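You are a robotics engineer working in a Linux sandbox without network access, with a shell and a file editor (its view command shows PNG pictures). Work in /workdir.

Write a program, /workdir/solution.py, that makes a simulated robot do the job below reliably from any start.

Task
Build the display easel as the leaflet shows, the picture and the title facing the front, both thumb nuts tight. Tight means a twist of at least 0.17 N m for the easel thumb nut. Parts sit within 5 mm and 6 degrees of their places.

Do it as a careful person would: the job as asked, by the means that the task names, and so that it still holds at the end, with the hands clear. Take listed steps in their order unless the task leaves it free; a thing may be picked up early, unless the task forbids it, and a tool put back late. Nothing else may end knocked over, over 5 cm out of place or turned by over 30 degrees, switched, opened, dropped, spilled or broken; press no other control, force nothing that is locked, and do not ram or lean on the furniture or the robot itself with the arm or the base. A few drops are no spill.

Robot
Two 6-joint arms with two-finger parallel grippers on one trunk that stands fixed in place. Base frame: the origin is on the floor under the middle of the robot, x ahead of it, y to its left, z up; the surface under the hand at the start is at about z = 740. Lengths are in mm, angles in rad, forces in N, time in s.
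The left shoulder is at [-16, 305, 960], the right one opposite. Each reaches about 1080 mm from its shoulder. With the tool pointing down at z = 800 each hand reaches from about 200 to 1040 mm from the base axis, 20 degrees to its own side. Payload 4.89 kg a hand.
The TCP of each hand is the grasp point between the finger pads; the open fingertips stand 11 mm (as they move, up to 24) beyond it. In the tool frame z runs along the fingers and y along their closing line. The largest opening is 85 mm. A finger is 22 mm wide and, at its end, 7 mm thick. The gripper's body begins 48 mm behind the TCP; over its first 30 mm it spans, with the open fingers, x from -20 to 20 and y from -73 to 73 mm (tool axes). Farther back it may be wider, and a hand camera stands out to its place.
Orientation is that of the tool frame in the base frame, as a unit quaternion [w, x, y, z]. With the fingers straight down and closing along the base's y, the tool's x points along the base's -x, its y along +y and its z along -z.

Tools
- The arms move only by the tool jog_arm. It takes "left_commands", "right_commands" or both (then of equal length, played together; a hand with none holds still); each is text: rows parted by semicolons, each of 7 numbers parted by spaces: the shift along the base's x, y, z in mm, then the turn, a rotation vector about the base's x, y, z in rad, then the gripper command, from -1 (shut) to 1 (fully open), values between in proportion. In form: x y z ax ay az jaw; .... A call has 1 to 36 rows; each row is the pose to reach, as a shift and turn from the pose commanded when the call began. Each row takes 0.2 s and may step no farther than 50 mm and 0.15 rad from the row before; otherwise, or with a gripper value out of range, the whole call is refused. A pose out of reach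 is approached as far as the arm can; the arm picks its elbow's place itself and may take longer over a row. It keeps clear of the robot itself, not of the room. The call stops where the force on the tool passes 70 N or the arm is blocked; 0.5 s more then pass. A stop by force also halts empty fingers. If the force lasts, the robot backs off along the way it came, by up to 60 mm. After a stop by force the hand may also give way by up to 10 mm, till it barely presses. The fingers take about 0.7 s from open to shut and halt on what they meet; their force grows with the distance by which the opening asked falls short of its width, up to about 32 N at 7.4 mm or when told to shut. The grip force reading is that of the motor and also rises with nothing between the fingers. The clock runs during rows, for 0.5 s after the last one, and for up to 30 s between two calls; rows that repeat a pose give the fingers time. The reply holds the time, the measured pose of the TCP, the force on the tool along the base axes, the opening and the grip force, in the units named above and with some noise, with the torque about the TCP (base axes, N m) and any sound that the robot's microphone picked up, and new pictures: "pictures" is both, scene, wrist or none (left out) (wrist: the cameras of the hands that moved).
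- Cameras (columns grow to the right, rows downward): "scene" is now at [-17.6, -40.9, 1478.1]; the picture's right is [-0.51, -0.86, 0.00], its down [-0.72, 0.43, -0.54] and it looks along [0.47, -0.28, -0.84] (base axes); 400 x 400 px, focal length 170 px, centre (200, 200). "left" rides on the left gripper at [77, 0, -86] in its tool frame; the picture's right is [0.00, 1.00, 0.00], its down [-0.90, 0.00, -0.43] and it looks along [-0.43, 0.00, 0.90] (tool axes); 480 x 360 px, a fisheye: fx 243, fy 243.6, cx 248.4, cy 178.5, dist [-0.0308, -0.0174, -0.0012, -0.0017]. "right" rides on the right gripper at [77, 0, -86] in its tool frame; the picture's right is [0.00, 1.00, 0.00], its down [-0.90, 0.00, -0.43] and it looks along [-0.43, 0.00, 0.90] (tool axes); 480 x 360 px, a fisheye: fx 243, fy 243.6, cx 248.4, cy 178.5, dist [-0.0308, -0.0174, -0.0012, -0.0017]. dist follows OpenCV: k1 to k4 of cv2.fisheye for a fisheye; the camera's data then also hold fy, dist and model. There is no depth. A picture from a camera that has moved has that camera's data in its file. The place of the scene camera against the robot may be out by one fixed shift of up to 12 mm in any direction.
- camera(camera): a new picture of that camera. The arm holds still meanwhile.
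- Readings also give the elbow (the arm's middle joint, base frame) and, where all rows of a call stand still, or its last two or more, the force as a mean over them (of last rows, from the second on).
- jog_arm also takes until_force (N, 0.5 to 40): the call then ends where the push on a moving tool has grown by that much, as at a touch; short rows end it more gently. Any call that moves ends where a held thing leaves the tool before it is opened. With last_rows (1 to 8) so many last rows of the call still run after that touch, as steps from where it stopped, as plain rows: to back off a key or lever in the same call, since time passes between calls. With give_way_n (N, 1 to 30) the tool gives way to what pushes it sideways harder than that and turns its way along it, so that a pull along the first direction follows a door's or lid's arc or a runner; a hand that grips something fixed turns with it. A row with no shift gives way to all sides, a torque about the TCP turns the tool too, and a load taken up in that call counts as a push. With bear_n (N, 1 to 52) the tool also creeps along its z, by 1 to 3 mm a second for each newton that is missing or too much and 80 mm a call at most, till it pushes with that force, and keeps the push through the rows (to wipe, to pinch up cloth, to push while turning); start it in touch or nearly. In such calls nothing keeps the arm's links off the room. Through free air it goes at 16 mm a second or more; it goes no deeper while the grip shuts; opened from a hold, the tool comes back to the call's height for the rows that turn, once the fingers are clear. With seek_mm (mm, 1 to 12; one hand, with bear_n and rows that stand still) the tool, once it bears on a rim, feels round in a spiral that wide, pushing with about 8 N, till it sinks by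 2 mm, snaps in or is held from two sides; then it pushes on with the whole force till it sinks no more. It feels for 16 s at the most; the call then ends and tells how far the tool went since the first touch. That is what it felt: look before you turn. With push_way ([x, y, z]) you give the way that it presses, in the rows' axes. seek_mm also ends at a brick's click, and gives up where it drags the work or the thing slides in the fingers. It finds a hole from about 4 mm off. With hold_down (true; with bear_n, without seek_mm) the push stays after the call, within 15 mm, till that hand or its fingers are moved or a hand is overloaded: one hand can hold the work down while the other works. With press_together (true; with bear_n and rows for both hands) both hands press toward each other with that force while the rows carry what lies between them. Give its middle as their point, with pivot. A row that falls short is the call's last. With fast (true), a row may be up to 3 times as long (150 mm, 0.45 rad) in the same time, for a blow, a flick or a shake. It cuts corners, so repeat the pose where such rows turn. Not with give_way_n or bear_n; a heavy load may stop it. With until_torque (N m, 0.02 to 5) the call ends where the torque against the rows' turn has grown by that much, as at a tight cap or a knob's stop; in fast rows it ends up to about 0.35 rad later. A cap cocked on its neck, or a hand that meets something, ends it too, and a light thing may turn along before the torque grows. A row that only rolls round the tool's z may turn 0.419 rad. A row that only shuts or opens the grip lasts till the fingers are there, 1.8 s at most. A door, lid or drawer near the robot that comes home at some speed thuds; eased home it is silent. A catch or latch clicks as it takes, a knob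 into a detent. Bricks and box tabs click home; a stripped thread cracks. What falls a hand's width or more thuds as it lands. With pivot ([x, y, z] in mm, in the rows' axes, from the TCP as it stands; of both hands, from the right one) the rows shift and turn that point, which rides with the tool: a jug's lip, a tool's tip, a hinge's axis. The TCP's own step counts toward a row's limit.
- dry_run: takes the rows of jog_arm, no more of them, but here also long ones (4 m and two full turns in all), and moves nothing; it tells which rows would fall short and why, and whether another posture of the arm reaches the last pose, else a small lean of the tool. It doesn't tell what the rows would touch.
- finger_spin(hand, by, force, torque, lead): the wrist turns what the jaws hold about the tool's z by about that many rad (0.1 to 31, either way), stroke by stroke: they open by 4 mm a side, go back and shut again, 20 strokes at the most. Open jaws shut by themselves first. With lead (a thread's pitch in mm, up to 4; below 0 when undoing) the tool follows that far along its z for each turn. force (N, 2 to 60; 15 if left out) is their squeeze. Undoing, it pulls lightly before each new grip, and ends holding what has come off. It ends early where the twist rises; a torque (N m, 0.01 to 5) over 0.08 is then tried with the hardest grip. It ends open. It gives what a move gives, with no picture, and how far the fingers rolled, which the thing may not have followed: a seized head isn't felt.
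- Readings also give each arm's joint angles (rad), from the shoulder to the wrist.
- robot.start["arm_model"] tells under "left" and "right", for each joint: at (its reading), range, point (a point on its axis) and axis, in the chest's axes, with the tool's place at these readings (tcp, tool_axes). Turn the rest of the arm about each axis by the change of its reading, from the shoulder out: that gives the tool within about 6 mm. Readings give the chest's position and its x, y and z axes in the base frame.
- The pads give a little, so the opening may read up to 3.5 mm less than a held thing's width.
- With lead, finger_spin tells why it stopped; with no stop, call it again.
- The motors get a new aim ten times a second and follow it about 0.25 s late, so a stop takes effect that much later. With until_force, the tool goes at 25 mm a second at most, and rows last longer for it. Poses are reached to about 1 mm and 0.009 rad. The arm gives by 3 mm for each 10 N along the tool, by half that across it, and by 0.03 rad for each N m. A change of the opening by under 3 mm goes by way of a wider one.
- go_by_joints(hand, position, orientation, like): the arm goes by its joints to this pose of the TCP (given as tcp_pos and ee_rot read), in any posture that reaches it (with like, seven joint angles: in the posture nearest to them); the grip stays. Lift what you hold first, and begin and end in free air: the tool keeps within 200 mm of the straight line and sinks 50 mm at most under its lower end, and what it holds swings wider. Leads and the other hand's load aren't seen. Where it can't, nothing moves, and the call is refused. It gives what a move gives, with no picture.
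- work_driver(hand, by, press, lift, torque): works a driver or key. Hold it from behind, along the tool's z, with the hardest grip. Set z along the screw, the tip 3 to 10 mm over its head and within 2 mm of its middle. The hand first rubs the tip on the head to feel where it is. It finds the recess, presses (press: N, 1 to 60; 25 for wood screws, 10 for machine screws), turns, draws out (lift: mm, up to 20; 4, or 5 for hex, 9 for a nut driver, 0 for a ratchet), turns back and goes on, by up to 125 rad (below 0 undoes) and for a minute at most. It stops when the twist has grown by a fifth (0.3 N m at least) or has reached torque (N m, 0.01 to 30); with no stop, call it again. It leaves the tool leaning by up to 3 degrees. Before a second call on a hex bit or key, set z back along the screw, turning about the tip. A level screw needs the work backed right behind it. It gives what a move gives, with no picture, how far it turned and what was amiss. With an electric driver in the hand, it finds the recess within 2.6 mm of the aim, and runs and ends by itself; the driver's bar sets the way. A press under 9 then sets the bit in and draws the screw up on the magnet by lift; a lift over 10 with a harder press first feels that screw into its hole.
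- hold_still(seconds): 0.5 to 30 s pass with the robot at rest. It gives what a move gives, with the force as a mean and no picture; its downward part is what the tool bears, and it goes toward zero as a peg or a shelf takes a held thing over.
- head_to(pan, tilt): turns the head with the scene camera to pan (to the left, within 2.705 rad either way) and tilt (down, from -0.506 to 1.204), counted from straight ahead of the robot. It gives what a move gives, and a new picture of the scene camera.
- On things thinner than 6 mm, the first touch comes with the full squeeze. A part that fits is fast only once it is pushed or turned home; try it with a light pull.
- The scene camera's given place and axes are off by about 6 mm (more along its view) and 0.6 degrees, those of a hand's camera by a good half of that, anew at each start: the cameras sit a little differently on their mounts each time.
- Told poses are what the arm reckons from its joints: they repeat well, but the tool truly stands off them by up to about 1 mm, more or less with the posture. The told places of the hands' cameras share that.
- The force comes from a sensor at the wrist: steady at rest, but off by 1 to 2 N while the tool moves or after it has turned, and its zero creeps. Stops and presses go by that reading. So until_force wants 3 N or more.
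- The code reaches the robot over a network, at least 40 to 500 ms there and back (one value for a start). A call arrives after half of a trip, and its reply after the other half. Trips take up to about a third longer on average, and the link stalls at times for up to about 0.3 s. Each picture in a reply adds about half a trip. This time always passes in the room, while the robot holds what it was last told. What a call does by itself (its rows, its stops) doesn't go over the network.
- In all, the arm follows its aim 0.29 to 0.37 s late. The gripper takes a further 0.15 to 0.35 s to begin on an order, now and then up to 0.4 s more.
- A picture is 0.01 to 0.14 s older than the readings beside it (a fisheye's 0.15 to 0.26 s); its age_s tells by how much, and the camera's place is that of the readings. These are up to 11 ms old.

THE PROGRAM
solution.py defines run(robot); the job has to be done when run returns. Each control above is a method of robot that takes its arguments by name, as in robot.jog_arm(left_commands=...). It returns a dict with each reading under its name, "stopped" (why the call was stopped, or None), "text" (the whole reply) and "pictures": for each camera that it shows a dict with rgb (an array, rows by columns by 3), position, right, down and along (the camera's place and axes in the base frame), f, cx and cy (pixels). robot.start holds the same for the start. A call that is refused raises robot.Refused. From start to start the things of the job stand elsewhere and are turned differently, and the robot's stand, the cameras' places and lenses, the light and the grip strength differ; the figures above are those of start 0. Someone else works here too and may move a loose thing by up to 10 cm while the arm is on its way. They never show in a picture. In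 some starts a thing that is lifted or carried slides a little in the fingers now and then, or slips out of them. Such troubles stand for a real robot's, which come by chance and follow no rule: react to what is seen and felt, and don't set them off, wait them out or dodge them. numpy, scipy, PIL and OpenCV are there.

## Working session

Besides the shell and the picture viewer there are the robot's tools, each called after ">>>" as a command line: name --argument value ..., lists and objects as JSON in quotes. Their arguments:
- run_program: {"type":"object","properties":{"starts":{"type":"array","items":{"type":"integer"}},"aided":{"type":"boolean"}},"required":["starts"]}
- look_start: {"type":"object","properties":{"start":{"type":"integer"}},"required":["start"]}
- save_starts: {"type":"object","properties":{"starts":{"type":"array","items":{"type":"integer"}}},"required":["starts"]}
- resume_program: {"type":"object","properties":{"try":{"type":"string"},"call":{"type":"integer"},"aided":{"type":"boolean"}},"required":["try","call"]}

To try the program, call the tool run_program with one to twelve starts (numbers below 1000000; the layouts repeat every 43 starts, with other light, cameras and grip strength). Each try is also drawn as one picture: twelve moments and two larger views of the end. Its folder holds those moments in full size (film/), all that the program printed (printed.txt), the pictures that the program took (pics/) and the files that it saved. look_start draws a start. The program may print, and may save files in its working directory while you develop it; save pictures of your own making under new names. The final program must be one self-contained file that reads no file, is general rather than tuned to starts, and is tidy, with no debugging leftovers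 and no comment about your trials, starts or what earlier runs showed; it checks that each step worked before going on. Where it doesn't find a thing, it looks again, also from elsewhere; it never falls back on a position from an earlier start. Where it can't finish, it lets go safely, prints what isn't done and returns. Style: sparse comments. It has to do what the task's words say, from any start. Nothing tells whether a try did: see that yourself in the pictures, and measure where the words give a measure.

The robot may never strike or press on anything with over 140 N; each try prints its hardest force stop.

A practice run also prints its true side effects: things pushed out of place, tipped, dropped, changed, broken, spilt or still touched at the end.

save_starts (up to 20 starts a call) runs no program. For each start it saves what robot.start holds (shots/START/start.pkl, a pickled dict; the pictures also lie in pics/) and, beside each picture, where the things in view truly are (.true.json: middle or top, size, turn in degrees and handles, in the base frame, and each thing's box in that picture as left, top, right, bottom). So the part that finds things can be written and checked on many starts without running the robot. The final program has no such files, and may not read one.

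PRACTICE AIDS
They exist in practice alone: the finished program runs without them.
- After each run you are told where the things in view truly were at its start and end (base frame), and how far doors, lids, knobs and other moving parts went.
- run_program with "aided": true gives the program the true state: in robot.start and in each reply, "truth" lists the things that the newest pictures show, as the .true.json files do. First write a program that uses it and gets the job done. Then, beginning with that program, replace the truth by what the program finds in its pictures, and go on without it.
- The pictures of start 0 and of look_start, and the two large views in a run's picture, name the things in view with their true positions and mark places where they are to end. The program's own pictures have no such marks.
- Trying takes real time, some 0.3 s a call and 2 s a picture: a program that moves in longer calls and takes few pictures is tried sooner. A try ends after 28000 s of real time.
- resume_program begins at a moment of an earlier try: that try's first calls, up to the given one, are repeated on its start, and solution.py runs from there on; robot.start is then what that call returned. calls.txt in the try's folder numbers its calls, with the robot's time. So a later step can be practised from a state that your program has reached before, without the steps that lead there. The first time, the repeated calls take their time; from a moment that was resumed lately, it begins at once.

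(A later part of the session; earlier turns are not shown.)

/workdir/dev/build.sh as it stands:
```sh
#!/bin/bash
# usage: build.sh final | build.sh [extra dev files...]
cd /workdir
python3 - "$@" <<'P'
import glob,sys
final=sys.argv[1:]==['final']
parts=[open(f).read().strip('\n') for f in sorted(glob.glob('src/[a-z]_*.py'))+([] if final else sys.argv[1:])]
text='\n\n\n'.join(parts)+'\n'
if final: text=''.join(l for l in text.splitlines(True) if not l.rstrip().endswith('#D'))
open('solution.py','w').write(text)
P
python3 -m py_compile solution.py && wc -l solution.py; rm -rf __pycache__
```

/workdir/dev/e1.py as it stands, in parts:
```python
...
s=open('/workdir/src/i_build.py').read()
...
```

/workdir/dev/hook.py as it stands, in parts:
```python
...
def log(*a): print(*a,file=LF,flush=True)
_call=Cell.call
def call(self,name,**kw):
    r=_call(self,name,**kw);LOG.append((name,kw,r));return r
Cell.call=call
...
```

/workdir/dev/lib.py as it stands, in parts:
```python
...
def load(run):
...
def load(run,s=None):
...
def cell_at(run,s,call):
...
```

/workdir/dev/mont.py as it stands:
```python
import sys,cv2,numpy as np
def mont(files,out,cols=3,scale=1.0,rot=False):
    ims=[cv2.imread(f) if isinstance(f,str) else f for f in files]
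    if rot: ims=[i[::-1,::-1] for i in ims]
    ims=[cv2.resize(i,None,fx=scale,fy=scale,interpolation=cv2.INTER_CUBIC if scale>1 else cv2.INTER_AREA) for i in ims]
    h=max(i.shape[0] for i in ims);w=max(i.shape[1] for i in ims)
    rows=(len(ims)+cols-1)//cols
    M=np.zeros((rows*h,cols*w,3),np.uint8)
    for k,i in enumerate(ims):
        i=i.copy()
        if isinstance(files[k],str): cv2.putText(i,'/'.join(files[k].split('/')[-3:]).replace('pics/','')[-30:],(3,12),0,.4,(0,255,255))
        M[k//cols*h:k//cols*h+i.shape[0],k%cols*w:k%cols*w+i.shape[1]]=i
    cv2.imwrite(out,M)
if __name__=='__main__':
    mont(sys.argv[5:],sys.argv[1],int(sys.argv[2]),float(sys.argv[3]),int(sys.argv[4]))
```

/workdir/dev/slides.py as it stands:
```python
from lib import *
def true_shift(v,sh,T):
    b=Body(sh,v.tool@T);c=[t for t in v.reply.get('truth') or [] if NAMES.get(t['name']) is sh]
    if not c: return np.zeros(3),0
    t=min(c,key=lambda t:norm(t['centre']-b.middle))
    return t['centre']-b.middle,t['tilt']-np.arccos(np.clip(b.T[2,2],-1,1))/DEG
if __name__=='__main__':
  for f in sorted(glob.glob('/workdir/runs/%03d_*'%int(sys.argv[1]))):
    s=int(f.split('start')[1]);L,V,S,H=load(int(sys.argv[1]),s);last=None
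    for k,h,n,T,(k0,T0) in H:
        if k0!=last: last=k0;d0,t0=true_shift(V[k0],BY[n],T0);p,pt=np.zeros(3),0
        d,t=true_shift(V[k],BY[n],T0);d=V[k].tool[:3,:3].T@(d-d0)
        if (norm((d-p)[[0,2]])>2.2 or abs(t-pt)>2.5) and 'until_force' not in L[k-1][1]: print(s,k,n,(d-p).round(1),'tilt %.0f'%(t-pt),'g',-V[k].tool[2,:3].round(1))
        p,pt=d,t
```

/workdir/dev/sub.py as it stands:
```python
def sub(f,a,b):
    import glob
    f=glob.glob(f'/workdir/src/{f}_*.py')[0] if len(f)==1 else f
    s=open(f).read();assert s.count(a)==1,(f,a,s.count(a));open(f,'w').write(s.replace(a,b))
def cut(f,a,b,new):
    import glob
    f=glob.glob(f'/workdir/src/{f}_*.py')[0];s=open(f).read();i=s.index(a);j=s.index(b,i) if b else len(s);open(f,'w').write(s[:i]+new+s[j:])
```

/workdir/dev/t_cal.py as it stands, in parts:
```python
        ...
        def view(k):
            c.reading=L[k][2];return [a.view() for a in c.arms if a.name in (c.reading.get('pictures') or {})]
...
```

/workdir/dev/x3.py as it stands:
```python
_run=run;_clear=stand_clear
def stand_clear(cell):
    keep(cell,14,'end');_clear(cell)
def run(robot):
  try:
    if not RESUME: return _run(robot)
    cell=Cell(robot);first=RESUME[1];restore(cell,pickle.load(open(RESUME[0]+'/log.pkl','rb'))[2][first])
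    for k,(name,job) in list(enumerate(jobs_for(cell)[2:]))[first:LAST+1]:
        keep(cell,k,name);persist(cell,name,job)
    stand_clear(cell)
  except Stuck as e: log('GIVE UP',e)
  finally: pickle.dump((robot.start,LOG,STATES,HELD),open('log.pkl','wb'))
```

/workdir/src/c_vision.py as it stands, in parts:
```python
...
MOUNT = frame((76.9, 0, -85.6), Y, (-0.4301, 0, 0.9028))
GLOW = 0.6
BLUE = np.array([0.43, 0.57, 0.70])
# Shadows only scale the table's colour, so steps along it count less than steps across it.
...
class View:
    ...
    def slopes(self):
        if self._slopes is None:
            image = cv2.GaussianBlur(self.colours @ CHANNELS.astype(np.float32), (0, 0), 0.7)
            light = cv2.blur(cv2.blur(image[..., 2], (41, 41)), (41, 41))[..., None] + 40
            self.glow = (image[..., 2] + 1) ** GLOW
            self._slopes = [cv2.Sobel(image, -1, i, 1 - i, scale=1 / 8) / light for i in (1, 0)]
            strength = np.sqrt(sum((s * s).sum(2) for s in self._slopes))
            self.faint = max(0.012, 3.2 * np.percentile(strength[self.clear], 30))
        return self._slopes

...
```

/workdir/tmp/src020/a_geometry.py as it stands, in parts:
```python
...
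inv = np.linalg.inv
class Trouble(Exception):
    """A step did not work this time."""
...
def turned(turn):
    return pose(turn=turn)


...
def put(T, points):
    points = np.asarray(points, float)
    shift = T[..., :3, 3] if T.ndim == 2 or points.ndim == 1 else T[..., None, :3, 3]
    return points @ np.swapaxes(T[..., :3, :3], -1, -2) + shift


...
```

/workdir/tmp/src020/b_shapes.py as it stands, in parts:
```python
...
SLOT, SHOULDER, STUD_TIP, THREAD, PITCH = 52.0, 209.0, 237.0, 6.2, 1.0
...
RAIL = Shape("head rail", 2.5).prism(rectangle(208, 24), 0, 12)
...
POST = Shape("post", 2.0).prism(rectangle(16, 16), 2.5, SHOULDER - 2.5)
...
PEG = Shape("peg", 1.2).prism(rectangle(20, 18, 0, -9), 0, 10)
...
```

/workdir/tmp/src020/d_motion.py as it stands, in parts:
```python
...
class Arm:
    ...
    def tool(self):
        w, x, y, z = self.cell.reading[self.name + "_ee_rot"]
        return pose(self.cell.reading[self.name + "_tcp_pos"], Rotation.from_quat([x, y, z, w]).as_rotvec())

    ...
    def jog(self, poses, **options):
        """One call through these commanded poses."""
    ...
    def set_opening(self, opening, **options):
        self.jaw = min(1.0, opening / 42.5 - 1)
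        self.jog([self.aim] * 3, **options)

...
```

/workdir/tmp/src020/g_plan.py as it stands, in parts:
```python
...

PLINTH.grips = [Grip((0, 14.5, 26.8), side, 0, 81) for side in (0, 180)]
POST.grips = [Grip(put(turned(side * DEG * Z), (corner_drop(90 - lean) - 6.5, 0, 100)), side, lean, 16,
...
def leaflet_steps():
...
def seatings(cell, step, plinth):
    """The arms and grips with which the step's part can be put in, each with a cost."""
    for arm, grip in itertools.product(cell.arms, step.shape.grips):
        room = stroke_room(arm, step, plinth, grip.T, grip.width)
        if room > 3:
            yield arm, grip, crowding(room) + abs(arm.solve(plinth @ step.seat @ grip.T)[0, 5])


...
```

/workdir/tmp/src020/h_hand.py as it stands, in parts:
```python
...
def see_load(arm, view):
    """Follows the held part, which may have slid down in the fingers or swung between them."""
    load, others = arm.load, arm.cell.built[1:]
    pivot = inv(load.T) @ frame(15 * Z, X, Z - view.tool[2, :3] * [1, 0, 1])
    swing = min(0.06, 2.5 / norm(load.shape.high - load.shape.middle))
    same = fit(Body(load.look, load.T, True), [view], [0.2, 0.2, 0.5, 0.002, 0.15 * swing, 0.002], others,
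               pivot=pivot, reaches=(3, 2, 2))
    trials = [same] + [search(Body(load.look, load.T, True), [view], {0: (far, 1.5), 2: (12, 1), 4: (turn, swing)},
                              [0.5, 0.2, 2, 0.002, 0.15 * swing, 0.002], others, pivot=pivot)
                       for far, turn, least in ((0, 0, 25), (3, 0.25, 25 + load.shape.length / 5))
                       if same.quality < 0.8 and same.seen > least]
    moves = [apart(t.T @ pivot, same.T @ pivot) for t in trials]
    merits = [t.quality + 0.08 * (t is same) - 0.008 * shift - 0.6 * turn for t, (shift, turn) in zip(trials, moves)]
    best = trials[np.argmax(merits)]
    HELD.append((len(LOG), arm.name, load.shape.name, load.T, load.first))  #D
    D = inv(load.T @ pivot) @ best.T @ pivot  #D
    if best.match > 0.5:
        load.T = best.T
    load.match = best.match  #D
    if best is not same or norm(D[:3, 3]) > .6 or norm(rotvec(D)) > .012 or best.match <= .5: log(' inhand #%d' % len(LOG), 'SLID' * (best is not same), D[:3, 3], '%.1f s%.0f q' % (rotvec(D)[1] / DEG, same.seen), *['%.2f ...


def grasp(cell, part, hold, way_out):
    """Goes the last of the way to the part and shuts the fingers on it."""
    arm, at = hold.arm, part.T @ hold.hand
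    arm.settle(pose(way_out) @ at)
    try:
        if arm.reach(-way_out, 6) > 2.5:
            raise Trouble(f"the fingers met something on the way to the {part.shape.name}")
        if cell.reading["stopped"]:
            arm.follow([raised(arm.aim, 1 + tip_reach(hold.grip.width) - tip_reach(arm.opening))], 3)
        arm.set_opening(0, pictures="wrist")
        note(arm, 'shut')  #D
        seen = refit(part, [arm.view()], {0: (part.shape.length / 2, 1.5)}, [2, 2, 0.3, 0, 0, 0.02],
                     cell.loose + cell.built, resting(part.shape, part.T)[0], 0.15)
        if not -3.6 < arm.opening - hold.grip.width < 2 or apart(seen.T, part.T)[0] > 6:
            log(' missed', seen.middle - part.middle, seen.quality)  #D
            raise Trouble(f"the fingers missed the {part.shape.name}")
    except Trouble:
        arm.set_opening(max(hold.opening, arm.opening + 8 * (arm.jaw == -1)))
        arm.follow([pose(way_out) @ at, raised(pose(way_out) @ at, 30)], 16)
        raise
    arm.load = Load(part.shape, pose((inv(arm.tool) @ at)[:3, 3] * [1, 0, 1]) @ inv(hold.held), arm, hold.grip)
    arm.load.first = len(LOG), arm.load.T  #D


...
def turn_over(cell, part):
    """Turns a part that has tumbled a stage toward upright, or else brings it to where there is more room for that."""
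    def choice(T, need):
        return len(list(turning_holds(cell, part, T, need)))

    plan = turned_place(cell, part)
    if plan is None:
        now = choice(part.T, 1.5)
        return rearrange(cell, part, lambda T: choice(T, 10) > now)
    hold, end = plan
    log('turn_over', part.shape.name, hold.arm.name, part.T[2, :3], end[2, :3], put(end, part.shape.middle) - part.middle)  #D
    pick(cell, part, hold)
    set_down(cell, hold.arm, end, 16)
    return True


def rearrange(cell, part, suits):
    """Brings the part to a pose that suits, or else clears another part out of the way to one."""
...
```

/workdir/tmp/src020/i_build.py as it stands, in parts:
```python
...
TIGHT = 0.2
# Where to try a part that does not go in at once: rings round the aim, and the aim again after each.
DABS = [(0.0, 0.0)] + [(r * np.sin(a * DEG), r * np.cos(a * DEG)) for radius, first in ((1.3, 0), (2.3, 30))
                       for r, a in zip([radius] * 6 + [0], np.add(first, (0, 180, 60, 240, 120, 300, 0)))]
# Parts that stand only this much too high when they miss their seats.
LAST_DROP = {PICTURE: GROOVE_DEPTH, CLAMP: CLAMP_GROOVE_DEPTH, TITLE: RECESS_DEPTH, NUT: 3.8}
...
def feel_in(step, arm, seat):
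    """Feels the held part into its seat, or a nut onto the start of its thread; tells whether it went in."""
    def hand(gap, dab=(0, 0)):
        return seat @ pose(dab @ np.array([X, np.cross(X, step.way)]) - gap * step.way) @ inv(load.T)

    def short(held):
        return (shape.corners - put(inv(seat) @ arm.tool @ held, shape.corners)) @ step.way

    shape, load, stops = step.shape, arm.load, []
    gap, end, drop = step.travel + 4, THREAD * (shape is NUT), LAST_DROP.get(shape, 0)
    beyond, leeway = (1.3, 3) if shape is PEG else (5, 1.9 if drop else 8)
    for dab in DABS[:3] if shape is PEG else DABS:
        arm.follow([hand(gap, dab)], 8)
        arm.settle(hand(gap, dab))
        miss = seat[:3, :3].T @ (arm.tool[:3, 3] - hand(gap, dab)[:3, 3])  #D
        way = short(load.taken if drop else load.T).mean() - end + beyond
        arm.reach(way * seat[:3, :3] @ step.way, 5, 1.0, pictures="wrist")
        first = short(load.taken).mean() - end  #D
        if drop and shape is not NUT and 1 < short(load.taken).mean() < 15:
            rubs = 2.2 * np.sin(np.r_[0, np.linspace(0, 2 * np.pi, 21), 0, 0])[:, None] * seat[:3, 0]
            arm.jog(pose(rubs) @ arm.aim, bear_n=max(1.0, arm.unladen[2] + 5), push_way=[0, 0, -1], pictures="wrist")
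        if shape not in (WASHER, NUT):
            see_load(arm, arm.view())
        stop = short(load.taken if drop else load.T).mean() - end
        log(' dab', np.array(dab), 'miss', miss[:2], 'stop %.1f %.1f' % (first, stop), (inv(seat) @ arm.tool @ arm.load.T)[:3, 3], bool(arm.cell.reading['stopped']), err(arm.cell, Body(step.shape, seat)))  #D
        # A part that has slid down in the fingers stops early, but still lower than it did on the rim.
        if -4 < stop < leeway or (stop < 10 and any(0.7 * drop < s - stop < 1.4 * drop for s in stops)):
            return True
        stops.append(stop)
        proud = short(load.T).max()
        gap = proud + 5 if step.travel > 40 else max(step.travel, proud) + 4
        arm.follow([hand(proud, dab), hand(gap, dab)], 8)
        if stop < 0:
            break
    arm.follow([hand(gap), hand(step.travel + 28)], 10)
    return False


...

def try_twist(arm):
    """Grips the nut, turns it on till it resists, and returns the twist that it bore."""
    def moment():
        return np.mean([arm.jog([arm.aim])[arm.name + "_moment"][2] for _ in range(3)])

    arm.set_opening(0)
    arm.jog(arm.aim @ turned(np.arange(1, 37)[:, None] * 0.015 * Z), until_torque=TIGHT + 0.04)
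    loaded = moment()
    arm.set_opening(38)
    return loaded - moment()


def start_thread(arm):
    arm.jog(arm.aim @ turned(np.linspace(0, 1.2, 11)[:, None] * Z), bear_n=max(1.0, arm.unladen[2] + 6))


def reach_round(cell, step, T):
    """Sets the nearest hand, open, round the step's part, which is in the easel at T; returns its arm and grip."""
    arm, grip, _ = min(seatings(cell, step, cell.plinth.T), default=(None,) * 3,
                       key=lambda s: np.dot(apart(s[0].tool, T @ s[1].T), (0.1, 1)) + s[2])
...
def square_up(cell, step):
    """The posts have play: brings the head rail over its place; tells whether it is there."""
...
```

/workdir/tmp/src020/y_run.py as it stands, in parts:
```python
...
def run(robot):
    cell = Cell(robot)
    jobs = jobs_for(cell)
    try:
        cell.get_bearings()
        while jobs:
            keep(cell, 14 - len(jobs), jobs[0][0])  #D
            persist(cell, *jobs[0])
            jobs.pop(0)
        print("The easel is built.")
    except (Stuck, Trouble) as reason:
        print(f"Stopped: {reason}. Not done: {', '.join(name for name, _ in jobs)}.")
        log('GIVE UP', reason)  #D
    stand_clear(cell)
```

```bash
cd /workdir/dev; python3 - <<'E'
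from sub import *
sub('c','''(image[..., 2] + 1) ** GLOW''','''np.sqrt(image[..., 2] + 1)''')
sub('c','''GLOW = 0.6
''','')
E
python3 t_held.py '[(20,3,999),(20,8,999),(20,12,999),(19,27,999)]' > ../tmp/o1 & python3 t_held.py '[(20,16,999),(20,27,999),(20,38,999)]' > ../tmp/o2; wait; cat ../tmp/o1 ../tmp/o2
```

```text
27 260 peg moved [-0.1 -0.2] 0.1 err [ 1.7  2.  -0.6] tilt 1 m0.59
27 324 picture moved [-0.   3.1] 0.1 err [ 0.5 -0.7  3.2] tilt -0 m0.86
27 327 picture moved [-0.   3.1] 0.1 err [ 0.6 -0.9  2.5] tilt -0 m0.75
('plinth', 2) 2 [0.4 0.4 0.4]; ('plinth', 5) 2 [0.1 0.1 0.1]; ('post', 2) 94 [1.9 2.  2.4]; ('post', 5) 94 [5.  5.  5.2]; ('peg', 2) 41 [0.8 2.  4.1]; ('peg', 5) 41 [1.8 4.8 5. ]; ('ledge', 2) 18 [0.3 0.5 0.8]; ('ledge', 5) 18 [0. 0. 0.]; ('picture', 2) 16 [1.2 1.9 1.9]; ('picture', 5) 16 [0.5 4.9 5. ]; ('clamp bar', 2) 74 [1.2 1.4 3. ]; ('clamp bar', 5) 74 [0.2 0.7 4.5]; ('head rail', 2) 12 [1.5 1.6 1.7]; ('head rail', 5) 12 [0.7 1.  3.7]; ('washer', 2) 20 [0.4 0.8 3.6]; ('washer', 5) 20 [0.3 0.4 5.6]; ('thumb nut', 2) 9 [0.7 0.7 0.8]; ('thumb nut', 5) 9 [0.2 0.3 0.3]; 27 18 post moved [0.2 0.6] -0.0 err [-0.6 -0.6 -2.4] tilt -0 m0.84
27 25 post moved [1.3 3. ] -0.1 err [-2.2 -1.4  0.2] tilt -0 m0.91
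27 35 post moved [1.3 3.2] -0.1 err [-2.2 -1.4  1.2] tilt -0 m0.89
27 38 post moved [1.3 3.2] -0.1 err [-1.9 -1.2  1.1] tilt -0 m0.91
27 42 post moved [1.3 3.2] -0.1 err [-2.4 -1.7  1.1] tilt -0 m0.91
27 53 post moved [1.1 2.9] -0.2 err [-2.2 -1.5  0.9] tilt 1 m0.82
27 215 picture moved [-0.  2.] -0.1 err [ 0.2 -1.2  2.5] tilt -0 m0.76
('plinth', 2) 4 [0.2 0.3 0.4]; ('plinth', 5) 4 [0.  0.1 0.1]; ('post', 2) 85 [2.  2.1 2.2]; ('post', 5) 85 [5.  5.  5.2]; ('peg', 2) 28 [0.7 2.  6. ]; ('peg', 5) 28 [1.5 5.  6.6]; ('ledge', 2) 14 [0.3 0.3 0.5]; ('ledge', 5) 14 [0.  0.  0.1]; ('picture', 2) 14 [1.2 1.8 2.1]; ('picture', 5) 14 [0.2 2.5 5. ]; ('clamp bar', 2) 16 [1.2 1.3 3. ]; ('clamp bar', 5) 16 [0.2 0.3 3. ]; ('head rail', 2) 12 [1.3 1.5 1.7]; ('head rail', 5) 12 [0.2 1.  5.9]; ('washer', 2) 20 [0.3 0.4 1.2]; ('washer', 5) 20 [0.3 0.4 0.6]; ('thumb nut', 2) 9 [0.7 0.7 0.8]; ('thumb nut', 5) 9 [0.  0.1 0.2]; 
```

```bash
cd /workdir/dev; python3 - <<'E'
from sub import *
sub('g','(0, 14.5, 26.8)','(0, 14.5, 25.2)')
sub('h','''Z - view.tool[2, :3] * [1, 0, 1])''','''-view.tool[2, :3] * [1, 0, 1])''')
sub('h','''        arm.set_opening(0, pictures="wrist")''','''        arm.set_opening(hold.grip.width - 12 if hold.grip.width > 50 else 0, pictures="wrist")''')
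sub('h','''max(hold.opening, arm.opening + 8 * (arm.jaw == -1))''','''max(hold.opening, arm.opening + 8 * (arm.opening < hold.opening - 2))''')
cut('i','def try_twist','def start_thread','''def try_twist(arm):
    """Grips the nut, turns it on till it resists and then by small steps, and returns the twist that it bears."""
    def moment():
        return arm.cell.reading[arm.name + "_moment"][2]

    unloaded = moment()
    arm.set_opening(0)
    arm.jog(arm.aim @ turned(np.arange(1, 37)[:, None] * 0.015 * Z), until_torque=TIGHT)
    for _ in range(12):
        arm.jog([arm.aim @ turned(0.004 * Z)] * 2)
        twist = moment() - unloaded
        log('  tw %.2f' % twist, arm.cell.reading[arm.name + '_joint angles'][-1])  #D
        if twist > TIGHT:
            break
    arm.set_opening(38)
    return twist


''')
sub('i','''                    return True
        raise Trouble(f"the {step.name} does not get tight")''','''                    return True
            if resists and step.rolled > 7 * THREAD / PITCH:
                break
        raise Trouble(f"the {step.name} does not get tight")''')
sub('i','''DABS = [(0.0, 0.0)] + [''','''DABS = [(0.0, 0.0)] + [''')
sub('i','''# Parts that stand only''','''# The hand's camera hardly shows a post that has slid toward the fingertips.
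POST_DABS = DABS[:1] + [(0.0, y) for y in (-2.2, 2.2, -4.4, -6.6)] + DABS
# Parts that stand only''')
sub('i','''    for dab in DABS[:3] if shape is PEG else DABS:
        arm.follow''','''    dabs, caught = list({PEG: DABS[:3], POST: POST_DABS}.get(shape, DABS)), False
    while dabs:
        dab = dabs.pop(0)
        arm.follow''')
sub('i','''        stops.append(stop)
        proud''','''        stops.append(short(load.taken).mean() - end)
        if shape is POST and not caught and max(stops) - min(stops) > 2:
            caught, dabs = True, list(tried[np.argmin(stops)] + np.array(DABS))
        proud''')
sub('i','''        first = short(load.taken)''','''        tried.append(put(inv(seat) @ arm.tool, load.T[:3, 3])[:2])
        first = short(load.taken)''')
sub('i','''    shape, load, stops = step.shape, arm.load, []''','''    shape, load, tried, stops = step.shape, arm.load, [], []''')
sub('y','''    except (Stuck, Trouble) as reason:
''','''    except Exception as reason:
        import traceback; log(traceback.format_exc()[-1500:])  #D
''')
sub('hook.py','''    r=_call(self,name,**kw);''','''    if self.reading['time_s']>CAP: raise SystemExit('time cap')
    r=_call(self,name,**kw);''')
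E
echo 'RESUME=None;LAST=13;CAP=2100' > ../tmp/cfg.py; python3 -c "
import numpy as np
print(np.cross([1,0,0],[0,0,-1]))"; python3 t_held.py '[(20,3,999),(20,8,999),(20,12,999),(19,27,999)]' > ../tmp/o1 & python3 t_held.py '[(20,16,999),(20,27,999),(20,38,999)]' > ../tmp/o2; wait; cat ../tmp/o1 ../tmp/o2; grep '== 10' ../runs/020_*/log.txt
```

```text
[0 1 0]
3 107 peg moved [ 2.1 -2.4] 3.6 err [ 2.6 -1.1 -1.3] tilt 2 m0.86
3 108 peg moved [ 2.1 -2.4] 3.9 err [ 3.2 -0.3 -0.9] tilt -2 m0.93
3 111 peg moved [ 2.1 -2.5] 4.0 err [ 2.6 -0.8 -1. ] tilt -2 m0.75
3 116 peg moved [ 2.1 -2.5] 4.1 err [ 3.  -0.5 -1.2] tilt -2 m0.77
3 119 peg moved [ 2.4 -2.1] 4.2 err [ 2.7 -0.4 -1. ] tilt -1 m0.75
27 260 peg moved [-0.1 -0.2] 0.1 err [ 1.7  2.  -0.5] tilt 1 m0.59
27 324 picture moved [0.  3.1] 0.1 err [ 0.5 -0.7  3.2] tilt -0 m0.86
27 327 picture moved [0.  3.1] 0.1 err [ 0.6 -0.9  2.5] tilt -0 m0.75
('plinth', 2) 2 [0.4 0.4 0.4]; ('plinth', 5) 2 [0.1 0.1 0.1]; ('post', 2) 94 [1.9 2.  2.2]; ('post', 5) 94 [5.  5.  5.2]; ('peg', 2) 41 [0.1 2.  6.1]; ('peg', 5) 41 [0.1 5.  5.3]; ('ledge', 2) 18 [0.3 0.5 0.8]; ('ledge', 5) 18 [0. 0. 0.]; ('picture', 2) 16 [1.2 1.9 1.9]; ('picture', 5) 16 [0.5 4.9 5. ]; ('clamp bar', 2) 74 [1.2 1.4 3. ]; ('clamp bar', 5) 74 [0.2 0.8 4.5]; ('head rail', 2) 12 [1.5 1.6 1.7]; ('head rail', 5) 12 [0.7 1.2 3.7]; ('washer', 2) 20 [0.4 0.8 3.6]; ('washer', 5) 20 [0.3 0.4 5.6]; ('thumb nut', 2) 9 [0.7 0.7 0.8]; ('thumb nut', 5) 9 [0.2 0.3 0.3]; 27 18 post moved [0.2 0.3] -0.0 err [-0.4 -0.5 -2.6] tilt -0 m0.83
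27 25 post moved [1.3 3.3] -0.1 err [-2.4 -1.5  0.4] tilt -0 m0.91
27 35 post moved [1.3 3.3] -0.1 err [-2.3 -1.5  1.3] tilt -0 m0.89
27 38 post moved [1.3 3.3] -0.1 err [-2.  -1.3  1.2] tilt -0 m0.91
27 42 post moved [1.3 3.3] -0.1 err [-2.5 -1.8  1.2] tilt -0 m0.91
27 50 post moved [1.1 3.2] -0.1 err [-1.5 -1.9  0.9] tilt 1 m0.81
27 53 post moved [1.  3.1] -0.2 err [-2.4 -1.7  0.9] tilt 1 m0.83
27 56 post moved [0.9 3.1] -0.2 err [-2.1 -1.6  0.7] tilt 0 m0.89
27 60 post moved [0.9 3.1] -0.2 err [-2.3 -1.1  0.7] tilt 1 m0.87
27 215 picture moved [-0.  2.] -0.1 err [ 0.2 -1.2  2.5] tilt -0 m0.74
('plinth', 2) 4 [0.2 0.3 0.4]; ('plinth', 5) 4 [0.  0.1 0.1]; ('post', 2) 85 [2.  2.2 2.8]; ('post', 5) 85 [5.  5.1 5.3]; ('peg', 2) 28 [0.1 2.  3.8]; ('peg', 5) 28 [0.1 4.8 5. ]; ('ledge', 2) 14 [0.3 0.3 0.5]; ('ledge', 5) 14 [0.  0.  0.1]; ('picture', 2) 14 [1.2 1.8 2.1]; ('picture', 5) 14 [0.2 2.5 5. ]; ('clamp bar', 2) 16 [1.2 1.3 3. ]; ('clamp bar', 5) 16 [0.1 0.3 3. ]; ('head rail', 2) 12 [1.3 1.5 1.7]; ('head rail', 5) 12 [0.2 1.  5.9]; ('washer', 2) 20 [0.2 0.4 1.2]; ('washer', 5) 20 [0.3 0.4 0.5]; ('thumb nut', 2) 9 [0.7 0.7 0.8]; ('thumb nut', 5) 9 [0.  0.1 0.2]; ../runs/020_start12/log.txt:== 10 right thumb nut call 211 t 596.4
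../runs/020_start16/log.txt:== 10 right thumb nut call 369 t 1097.1
../runs/020_start27/log.txt:== 10 right thumb nut call 300 t 923.2
../runs/020_start3/log.txt:== 10 right thumb nut call 214 t 624.1
../runs/020_start38/log.txt:== 10 right thumb nut call 175 t 512.5
../runs/020_start8/log.txt:== 10 right thumb nut call 178 t 591.0
```

```bash
cd /workdir/dev; cat > v3.py <<'E'
import lib
from lib import *
lib.log=print;lib.err=lambda *a:''
L,V,S,H=load(20,12);c=cell_at(20,12,226)
vs=iter([V[k] for k in V if not isinstance(k,str) and 217<k<230][-2:]*3)
c.look_at=lambda *a:next(vs)
rail=[s for s in leaflet_steps() if s.shape is RAIL][0]
print(square_up(c,rail))
print([(a.name,g.cost,k) for a,g,k in seatings(c,rail,c.plinth.T)])
E
python3 v3.py; cd ..; dev/build.sh dev/hook.py tmp/cfg.py dev/x3.py
```

```text
 plinth [-0.16  0.75  0.  ] -0.03 0.79 90 
 square 1.8 [-0.   -1.41  0.55] -0.2 0.88 
True
[('right', 0.0, np.float64(1.9032673070225288)), ('right', 0.0, np.float64(1.2383253465672648))]
2174 solution.py
```

>>> run_program --starts '[4,17,30,39,41,1,22,9]' --aided true

```text
start 4: the program ran to its end; ended at 1271 s after 366 calls; force stops 0; side effects: none; picture: runs/021_start4/film.png
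truly, at the start (base frame, mm): weighted easel plinth middle [526.0, -344.0, 755.0], turned 77.0 degrees; easel post middle [496.0, -179.0, 748.0], turned -91.0 degrees; tusk peg middle [404.0, -299.0, 745.0], turned 26.0 degrees; thick washer middle [309.0, -344.0, 743.0], turned 112.0 degrees; easel post middle [489.0, -145.0, 748.0], turned -90.0 degrees; tusk peg middle [343.0, -530.0, 745.0], turned 3.0 degrees; thick washer middle [307.0, -259.0, 743.0], turned -136.0 degrees; wide picture ledge middle [484.0, -540.0, 748.0], turned 0.0 degrees; display picture middle [404.0, -82.0, 796.0], turned -19.0 degrees; clamp bar middle [385.0, -614.0, 748.0], turned -172.0 degrees; head rail middle [640.0, -651.0, 746.0], turned 169.0 degrees; sloped title block middle [418.0, -395.0, 750.0], turned -97.0 degrees; easel thumb nut middle [327.0, -465.0, 747.0], turned 104.0 degrees; easel thumb nut middle [314.0, -421.0, 747.0], turned 83.0 degrees; grooved picture block middle [404.0, -82.0, 749.0], turned -19.0 degrees; easel leaflet middle [727.0, -325.0, 873.0], turned -90.0 degrees
truly, at the end (base frame, mm): weighted easel plinth middle [526.0, -345.0, 755.0], turned -83.0 degrees; easel post middle [526.0, -257.0, 864.0], turned -85.0 degrees; tusk peg middle [543.0, -432.0, 797.0], turned -85.0 degrees; thick washer middle [525.0, -257.0, 970.0], turned 119.0 degrees; easel post middle [546.0, -431.0, 864.0], turned -85.0 degrees; tusk peg middle [522.0, -257.0, 797.0], turned -84.0 degrees; thick washer middle [545.0, -431.0, 970.0], turned -130.0 degrees; wide picture ledge middle [535.0, -344.0, 810.0], turned -83.0 degrees; display picture middle [535.0, -344.0, 862.0], turned -83.0 degrees; clamp bar middle [536.0, -344.0, 914.0], turned 97.0 degrees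; head rail middle [535.0, -345.0, 961.0], turned 97.0 degrees; sloped title block middle [490.0, -349.0, 776.0], turned -83.0 degrees; easel thumb nut middle [526.0, -258.0, 980.0], turned 122.0 degrees; easel thumb nut middle [546.0, -431.0, 980.0], turned 49.0 degrees
right thumb nut: bears a twist of 0.24 N m
left thumb nut: bears a twist of 0.22 N m
top of the frame: it stood 2.4 mm off its place
The easel is built.

start 17: the program ran to its end; ended at 1168 s after 363 calls; force stops 0; side effects: none; picture: runs/021_start17/film.png
truly, at the start (base frame, mm): weighted easel plinth middle [565.0, -291.0, 755.0], turned -84.0 degrees; easel post middle [476.0, -136.0, 748.0], turned -91.0 degrees; tusk peg middle [365.0, -200.0, 745.0], turned -19.0 degrees; thick washer middle [662.0, -260.0, 743.0], turned -72.0 degrees; easel post middle [539.0, -95.0, 748.0], turned -90.0 degrees; tusk peg middle [529.0, 16.0, 745.0], turned 163.0 degrees; thick washer middle [442.0, -334.0, 743.0], turned -171.0 degrees; wide picture ledge middle [504.0, -495.0, 748.0], turned 9.0 degrees; display picture middle [649.0, -36.0, 796.0], turned 13.0 degrees; clamp bar middle [521.0, -580.0, 748.0], turned -1.0 degrees; head rail middle [575.0, -659.0, 746.0], turned 3.0 degrees; sloped title block middle [458.0, -272.0, 750.0], turned -85.0 degrees; easel thumb nut middle [400.0, -392.0, 747.0], turned 86.0 degrees; easel thumb nut middle [448.0, -403.0, 747.0], turned -121.0 degrees; grooved picture block middle [649.0, -36.0, 749.0], turned 13.0 degrees; easel leaflet middle [799.0, -306.0, 873.0], turned -91.0 degrees
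truly, at the end (base frame, mm): weighted easel plinth middle [565.0, -291.0, 755.0], turned -84.0 degrees; easel post middle [584.0, -377.0, 864.0], turned -86.0 degrees; tusk peg middle [563.0, -202.0, 797.0], turned -85.0 degrees; thick washer middle [566.0, -202.0, 970.0], turned -33.0 degrees; easel post middle [566.0, -202.0, 864.0], turned -86.0 degrees; tusk peg middle [580.0, -377.0, 797.0], turned -85.0 degrees; thick washer middle [583.0, -377.0, 970.0], turned 164.0 degrees; wide picture ledge middle [575.0, -290.0, 810.0], turned -85.0 degrees; display picture middle [575.0, -289.0, 862.0], turned -84.0 degrees; clamp bar middle [575.0, -290.0, 914.0], turned -84.0 degrees; head rail middle [574.0, -290.0, 961.0], turned -84.0 degrees; sloped title block middle [530.0, -294.0, 776.0], turned -84.0 degrees; easel thumb nut middle [584.0, -377.0, 980.0], turned 77.0 degrees; easel thumb nut middle [566.0, -203.0, 980.0], turned -108.0 degrees
right thumb nut: bears a twist of 0.23 N m
left thumb nut: bears a twist of 0.21 N m
The easel is built.

start 30: the program ran to its end; ended at 558 s after 187 calls; force stops 0; side effects: none; picture: runs/021_start30/film.png
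truly, at the start (base frame, mm): weighted easel plinth middle [573.0, -304.0, 755.0], turned -91.0 degrees; easel post middle [494.0, -152.0, 748.0], turned -94.0 degrees; tusk peg middle [656.0, -210.0, 745.0], turned -180.0 degrees; thick washer middle [389.0, -52.0, 743.0], turned -77.0 degrees; easel post middle [550.0, -74.0, 748.0], turned -88.0 degrees; tusk peg middle [352.0, -236.0, 745.0], turned 97.0 degrees; thick washer middle [404.0, -205.0, 743.0], turned 94.0 degrees; wide picture ledge middle [554.0, -493.0, 748.0], turned 2.0 degrees; display picture middle [627.0, 9.0, 796.0], turned 8.0 degrees; clamp bar middle [547.0, -562.0, 748.0], turned -7.0 degrees; head rail middle [610.0, -632.0, 746.0], turned -6.0 degrees; sloped title block middle [472.0, -227.0, 750.0], turned -61.0 degrees; easel thumb nut middle [367.0, -346.0, 747.0], turned -39.0 degrees; easel thumb nut middle [418.0, -360.0, 747.0], turned 52.0 degrees; grooved picture block middle [627.0, 9.0, 749.0], turned 8.0 degrees; easel leaflet middle [788.0, -293.0, 873.0], turned -88.0 degrees
truly, at the end (base frame, mm): weighted easel plinth middle [573.0, -304.0, 755.0], turned -91.0 degrees; easel post middle [582.0, -393.0, 864.0], turned -91.0 degrees; tusk peg middle [579.0, -393.0, 797.0], turned -90.0 degrees; thick washer middle [389.0, -52.0, 743.0], turned -77.0 degrees; easel post middle [584.0, -217.0, 864.0], turned -91.0 degrees; tusk peg middle [581.0, -216.0, 797.0], turned -91.0 degrees; thick washer middle [404.0, -205.0, 743.0], turned 94.0 degrees; wide picture ledge middle [583.0, -304.0, 810.0], turned -91.0 degrees; display picture middle [584.0, -304.0, 862.0], turned -91.0 degrees; clamp bar middle [583.0, -304.0, 914.0], turned -90.0 degrees; head rail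 middle [610.0, -632.0, 746.0], turned -6.0 degrees; sloped title block middle [472.0, -227.0, 750.0], turned -61.0 degrees; easel thumb nut middle [367.0, -346.0, 747.0], turned -39.0 degrees; easel thumb nut middle [418.0, -360.0, 747.0], turned 52.0 degrees
head rail: no free way for the right arm
head rail: no free way for the right arm
head rail: no free way for the right arm
head rail: no free way for the right arm
head rail: no free way for the right arm
head rail: no free way for the right arm
head rail: no free way for the right arm
head rail: no free way for the right arm
head rail: no free way for the right arm
head rail: no free way for the right arm
head rail: there is no way to take hold of the head rail
head rail: no free way for the right arm
Stopped: the head rail could not be put in its place. Not done: head rail, right washer, left washer, right thumb nut, left thumb nut, top of the frame, title block.

start 39: the program ran to its end; ended at 1148 s after 347 calls; force stops 0; side effects: none; picture: runs/021_start39/film.png
truly, at the start (base frame, mm): weighted easel plinth middle [519.0, -374.0, 755.0], turned -88.0 degrees; easel post middle [410.0, -195.0, 748.0], turned -88.0 degrees; tusk peg middle [414.0, -322.0, 745.0], turned 88.0 degrees; thick washer middle [612.0, -367.0, 743.0], turned 117.0 degrees; easel post middle [487.0, -151.0, 748.0], turned -89.0 degrees; tusk peg middle [307.0, -565.0, 745.0], turned 113.0 degrees; thick washer middle [401.0, -261.0, 743.0], turned 1.0 degrees; wide picture ledge middle [461.0, -534.0, 748.0], turned -2.0 degrees; display picture middle [395.0, -91.0, 796.0], turned 5.0 degrees; clamp bar middle [532.0, -628.0, 748.0], turned 2.0 degrees; head rail middle [519.0, -711.0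, 746.0], turned -1.0 degrees; sloped title block middle [409.0, -413.0, 750.0], turned -117.0 degrees; easel thumb nut middle [319.0, -501.0, 747.0], turned 55.0 degrees; easel thumb nut middle [407.0, -475.0, 747.0], turned -176.0 degrees; grooved picture block middle [395.0, -91.0, 749.0], turned 5.0 degrees; easel leaflet middle [747.0, -294.0, 873.0], turned -89.0 degrees
truly, at the end (base frame, mm): weighted easel plinth middle [533.0, -348.0, 755.0], turned -88.0 degrees; easel post middle [546.0, -435.0, 864.0], turned -90.0 degrees; tusk peg middle [537.0, -260.0, 797.0], turned -89.0 degrees; thick washer middle [540.0, -259.0, 970.0], turned 145.0 degrees; easel post middle [540.0, -260.0, 864.0], turned -90.0 degrees; thick washer middle [546.0, -434.0, 970.0], turned 2.0 degrees; wide picture ledge middle [543.0, -347.0, 810.0], turned -88.0 degrees; display picture middle [543.0, -347.0, 862.0], turned -88.0 degrees; clamp bar middle [543.0, -347.0, 914.0], turned -88.0 degrees; head rail middle [542.0, -347.0, 961.0], turned -88.0 degrees; sloped title block middle [497.0, -349.0, 776.0], turned -88.0 degrees; easel thumb nut middle [540.0, -260.0, 980.0], turned 65.0 degrees; easel thumb nut middle [546.0, -435.0, 980.0], turned -147.0 degrees
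plinth: the fingers met something on the way to the plinth
plinth: the plinth is not as it was
right thumb nut: bears a twist of 0.24 N m
left thumb nut: bears a twist of 0.21 N m
The easel is built.

start 41: the program ran to its end; ended at 443 s after 149 calls; force stops 0; side effects: de post0 is still touched; picture: runs/021_start41/film.png
truly, at the start (base frame, mm): weighted easel plinth middle [661.0, 127.0, 755.0], turned -40.0 degrees; easel post middle [503.0, 197.0, 748.0], turned -44.0 degrees; tusk peg middle [460.0, 78.0, 745.0], turned -112.0 degrees; thick washer middle [616.0, -128.0, 743.0], turned -178.0 degrees; easel post middle [489.0, 264.0, 748.0], turned -50.0 degrees; tusk peg middle [488.0, -26.0, 745.0], turned 18.0 degrees; thick washer middle [728.0, 207.0, 743.0], turned 28.0 degrees; wide picture ledge middle [749.0, -22.0, 748.0], turned 41.0 degrees; display picture middle [491.0, 408.0, 796.0], turned 66.0 degrees; clamp bar middle [839.0, -31.0, 748.0], turned 45.0 degrees; head rail middle [921.0, -60.0, 746.0], turned 42.0 degrees; sloped title block middle [530.0, 90.0, 750.0], turned -55.0 degrees; easel thumb nut middle [565.0, -35.0, 747.0], turned 80.0 degrees; easel thumb nut middle [644.0, 5.0, 747.0], turned 62.0 degrees; easel leaflet middle [824.0, 308.0, 873.0], turned -45.0 degrees; grooved picture block middle [491.0, 408.0, 749.0], turned 66.0 degrees
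truly, at the end (base frame, mm): weighted easel plinth middle [661.0, 127.0, 755.0], turned -40.0 degrees; easel post middle [366.0, -543.0, 1308.0], turned -136.0 degrees; tusk peg middle [460.0, 78.0, 745.0], turned -112.0 degrees; thick washer middle [616.0, -128.0, 743.0], turned -178.0 degrees; easel post middle [489.0, 264.0, 748.0], turned -50.0 degrees; tusk peg middle [488.0, -26.0, 745.0], turned 18.0 degrees; thick washer middle [834.0, 101.0, 743.0], turned 28.0 degrees; wide picture ledge middle [749.0, -22.0, 748.0], turned 41.0 degrees; display picture middle [491.0, 408.0, 796.0], turned 66.0 degrees; clamp bar middle [839.0, -31.0, 748.0], turned 45.0 degrees; head rail middle [921.0, -60.0, 746.0], turned 42.0 degrees; sloped title block middle [530.0, 90.0, 750.0], turned -55.0 degrees; easel thumb nut middle [565.0, -35.0, 747.0], turned 80.0 degrees; easel thumb nut middle [644.0, 5.0, 747.0], turned 62.0 degrees
right post: the right post does not go home
right post: the right post does not go home
right post: something lies where the post was to be set down
right post: something lies where the post was to be set down
right post: something lies where the post was to be set down
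right post: something lies where the post was to be set down
right post: something lies where the post was to be set down
right post: something lies where the post was to be set down
right post: something lies where the post was to be set down
right post: something lies where the post was to be set down
right post: something lies where the post was to be set down
right post: something lies where the post was to be set down
Stopped: the right post could not be put in its place. Not done: right post, left post, right peg, left peg, ledge, picture, clamp bar, head rail, right washer, left washer, right thumb nut, left thumb nut, top of the frame, title block.

start 1: the program ran to its end; ended at 1111 s after 322 calls; force stops 0; side effects: none; picture: runs/021_start1/film.png
truly, at the start (base frame, mm): weighted easel plinth middle [648.0, 7.0, 755.0], turned -40.0 degrees; easel post middle [519.0, 101.0, 748.0], turned -45.0 degrees; tusk peg middle [639.0, -184.0, 745.0], turned 137.0 degrees; thick washer middle [759.0, -319.0, 743.0], turned -18.0 degrees; easel post middle [489.0, 132.0, 748.0], turned -45.0 degrees; tusk peg middle [410.0, -43.0, 745.0], turned -91.0 degrees; thick washer middle [497.0, -39.0, 743.0], turned -106.0 degrees; wide picture ledge middle [773.0, -169.0, 748.0], turned 46.0 degrees; display picture middle [396.0, 138.0, 796.0], turned 48.0 degrees; clamp bar middle [841.0, -181.0, 748.0], turned 45.0 degrees; head rail middle [878.0, -243.0, 746.0], turned 42.0 degrees; sloped title block middle [547.0, -86.0, 750.0], turned -18.0 degrees; easel thumb nut middle [589.0, -223.0, 747.0], turned 118.0 degrees; easel thumb nut middle [608.0, -155.0, 747.0], turned -144.0 degrees; grooved picture block middle [396.0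, 138.0, 749.0], turned 48.0 degrees; easel leaflet middle [808.0, 171.0, 873.0], turned -42.0 degrees
truly, at the end (base frame, mm): weighted easel plinth middle [650.0, -58.0, 755.0], turned -41.0 degrees; easel post middle [722.0, -108.0, 864.0], turned -43.0 degrees; tusk peg middle [588.0, 5.0, 797.0], turned -41.0 degrees; thick washer middle [590.0, 7.0, 970.0], turned 44.0 degrees; easel post middle [590.0, 7.0, 864.0], turned -43.0 degrees; tusk peg middle [720.0, -112.0, 797.0], turned -41.0 degrees; thick washer middle [723.0, -109.0, 970.0], turned -44.0 degrees; wide picture ledge middle [656.0, -51.0, 810.0], turned 139.0 degrees; display picture middle [656.0, -51.0, 862.0], turned -41.0 degrees; clamp bar middle [656.0, -51.0, 914.0], turned -41.0 degrees; head rail middle [655.0, -51.0, 961.0], turned -41.0 degrees; sloped title block middle [626.0, -85.0, 776.0], turned -41.0 degrees; easel thumb nut middle [591.0, 7.0, 980.0], turned 142.0 degrees; easel thumb nut middle [722.0, -108.0, 980.0], turned -144.0 degrees
right post: the plinth is not where it was
right thumb nut: bears a twist of 0.22 N m
left thumb nut: bears a twist of 0.23 N m
top of the frame: it stood 2.6 mm off its place
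The easel is built.

start 22: the program ran to its end; ended at 1286 s after 379 calls; force stops 0; side effects: none; picture: runs/021_start22/film.png
truly, at the start (base frame, mm): weighted easel plinth middle [620.0, -264.0, 755.0], turned 90.0 degrees; easel post middle [580.0, -87.0, 748.0], turned -91.0 degrees; tusk peg middle [745.0, 77.0, 745.0], turned -50.0 degrees; thick washer middle [416.0, -128.0, 743.0], turned -15.0 degrees; easel post middle [589.0, -45.0, 748.0], turned -90.0 degrees; tusk peg middle [411.0, -36.0, 745.0], turned -155.0 degrees; thick washer middle [441.0, -176.0, 743.0], turned -7.0 degrees; wide picture ledge middle [554.0, -438.0, 748.0], turned -6.0 degrees; display picture middle [586.0, 8.0, 796.0], turned -1.0 degrees; clamp bar middle [564.0, -504.0, 748.0], turned -2.0 degrees; head rail middle [492.0, -597.0, 746.0], turned -3.0 degrees; sloped title block middle [489.0, -261.0, 750.0], turned -104.0 degrees; easel thumb nut middle [500.0, -328.0, 747.0], turned 68.0 degrees; easel thumb nut middle [429.0, -319.0, 747.0], turned 118.0 degrees; grooved picture block middle [586.0, 8.0, 749.0], turned -1.0 degrees; easel leaflet middle [836.0, -312.0, 873.0], turned -86.0 degrees
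truly, at the end (base frame, mm): weighted easel plinth middle [620.0, -264.0, 755.0], turned -111.0 degrees; easel post middle [599.0, -350.0, 864.0], turned -112.0 degrees; tusk peg middle [595.0, -349.0, 797.0], turned -112.0 degrees; easel post middle [660.0, -186.0, 864.0], turned -112.0 degrees; tusk peg middle [657.0, -184.0, 797.0], turned -111.0 degrees; thick washer middle [659.0, -186.0, 970.0], turned -58.0 degrees; wide picture ledge middle [629.0, -268.0, 810.0], turned 69.0 degrees; display picture middle [629.0, -267.0, 862.0], turned -110.0 degrees; clamp bar middle [629.0, -268.0, 914.0], turned 69.0 degrees; head rail middle [629.0, -267.0, 961.0], turned -110.0 degrees; sloped title block middle [586.0, -251.0, 776.0], turned -111.0 degrees; easel thumb nut middle [660.0, -186.0, 980.0], turned 63.0 degrees; easel thumb nut middle [599.0, -350.0, 980.0], turned 63.0 degrees
right peg: the fingers missed the peg
right peg: the peg is not as it was
head rail: stopped in row 4 (right hand): the held thing left the tool; the commanded pose is now the measured one
right thumb nut: bears a twist of 0.21 N m
left thumb nut: bears a twist of 0.21 N m
The easel is built.

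start 9: the program ran to its end; ended at 198 s after 55 calls; force stops 0; side effects: none; picture: runs/021_start9/film.png
truly, at the start (base frame, mm): weighted easel plinth middle [689.0, 139.0, 755.0], turned -43.0 degrees; easel post middle [528.0, 239.0, 748.0], turned -51.0 degrees; tusk peg middle [341.0, 192.0, 745.0], turned 171.0 degrees; thick washer middle [677.0, 22.0, 743.0], turned -129.0 degrees; easel post middle [503.0, 289.0, 748.0], turned -44.0 degrees; tusk peg middle [553.0, 41.0, 745.0], turned 67.0 degrees; thick washer middle [631.0, -91.0, 743.0], turned -96.0 degrees; wide picture ledge middle [771.0, -7.0, 748.0], turned 45.0 degrees; display picture middle [415.0, 332.0, 796.0], turned 7.0 degrees; clamp bar middle [762.0, -141.0, 748.0], turned 45.0 degrees; head rail middle [927.0, -54.0, 746.0], turned 43.0 degrees; sloped title block middle [525.0, 122.0, 750.0], turned -59.0 degrees; easel thumb nut middle [616.0, 20.0, 747.0], turned 118.0 degrees; easel thumb nut middle [660.0, -26.0, 747.0], turned 158.0 degrees; easel leaflet middle [845.0, 261.0, 873.0], turned -42.0 degrees; press-on hanger middle [1043.0, 478.0, 949.0], turned -135.0 degrees
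truly, at the end (base frame, mm): weighted easel plinth middle [689.0, 139.0, 755.0], turned -43.0 degrees; easel post middle [760.0, 86.0, 864.0], turned -43.0 degrees; tusk peg middle [341.0, 192.0, 745.0], turned 171.0 degrees; thick washer middle [677.0, 22.0, 743.0], turned -129.0 degrees; easel post middle [501.0, 290.0, 748.0], turned -84.0 degrees; tusk peg middle [553.0, 41.0, 745.0], turned 67.0 degrees; thick washer middle [631.0, -91.0, 743.0], turned -96.0 degrees; wide picture ledge middle [771.0, -7.0, 748.0], turned 45.0 degrees; display picture middle [415.0, 332.0, 796.0], turned 7.0 degrees; clamp bar middle [762.0, -141.0, 748.0], turned 45.0 degrees; head rail middle [927.0, -54.0, 746.0], turned 43.0 degrees; sloped title block middle [525.0, 122.0, 750.0], turned -59.0 degrees; easel thumb nut middle [616.0, 20.0, 747.0], turned 118.0 degrees; easel thumb nut middle [660.0, -26.0, 747.0], turned 158.0 degrees
left post: no free way for the left arm
left post: no free way for the left arm
left post: no free way for the left arm
left post: no free way for the left arm
left post: no free way for the left arm
left post: no free way for the left arm
left post: no free way for the left arm
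left post: no free way for the left arm
left post: no free way for the left arm
left post: no free way for the left arm
left post: no free way for the left arm
left post: no free way for the left arm
Stopped: the left post could not be put in its place. Not done: left post, right peg, left peg, ledge, picture, clamp bar, head rail, right washer, left washer, right thumb nut, left thumb nut, top of the frame, title block.
```

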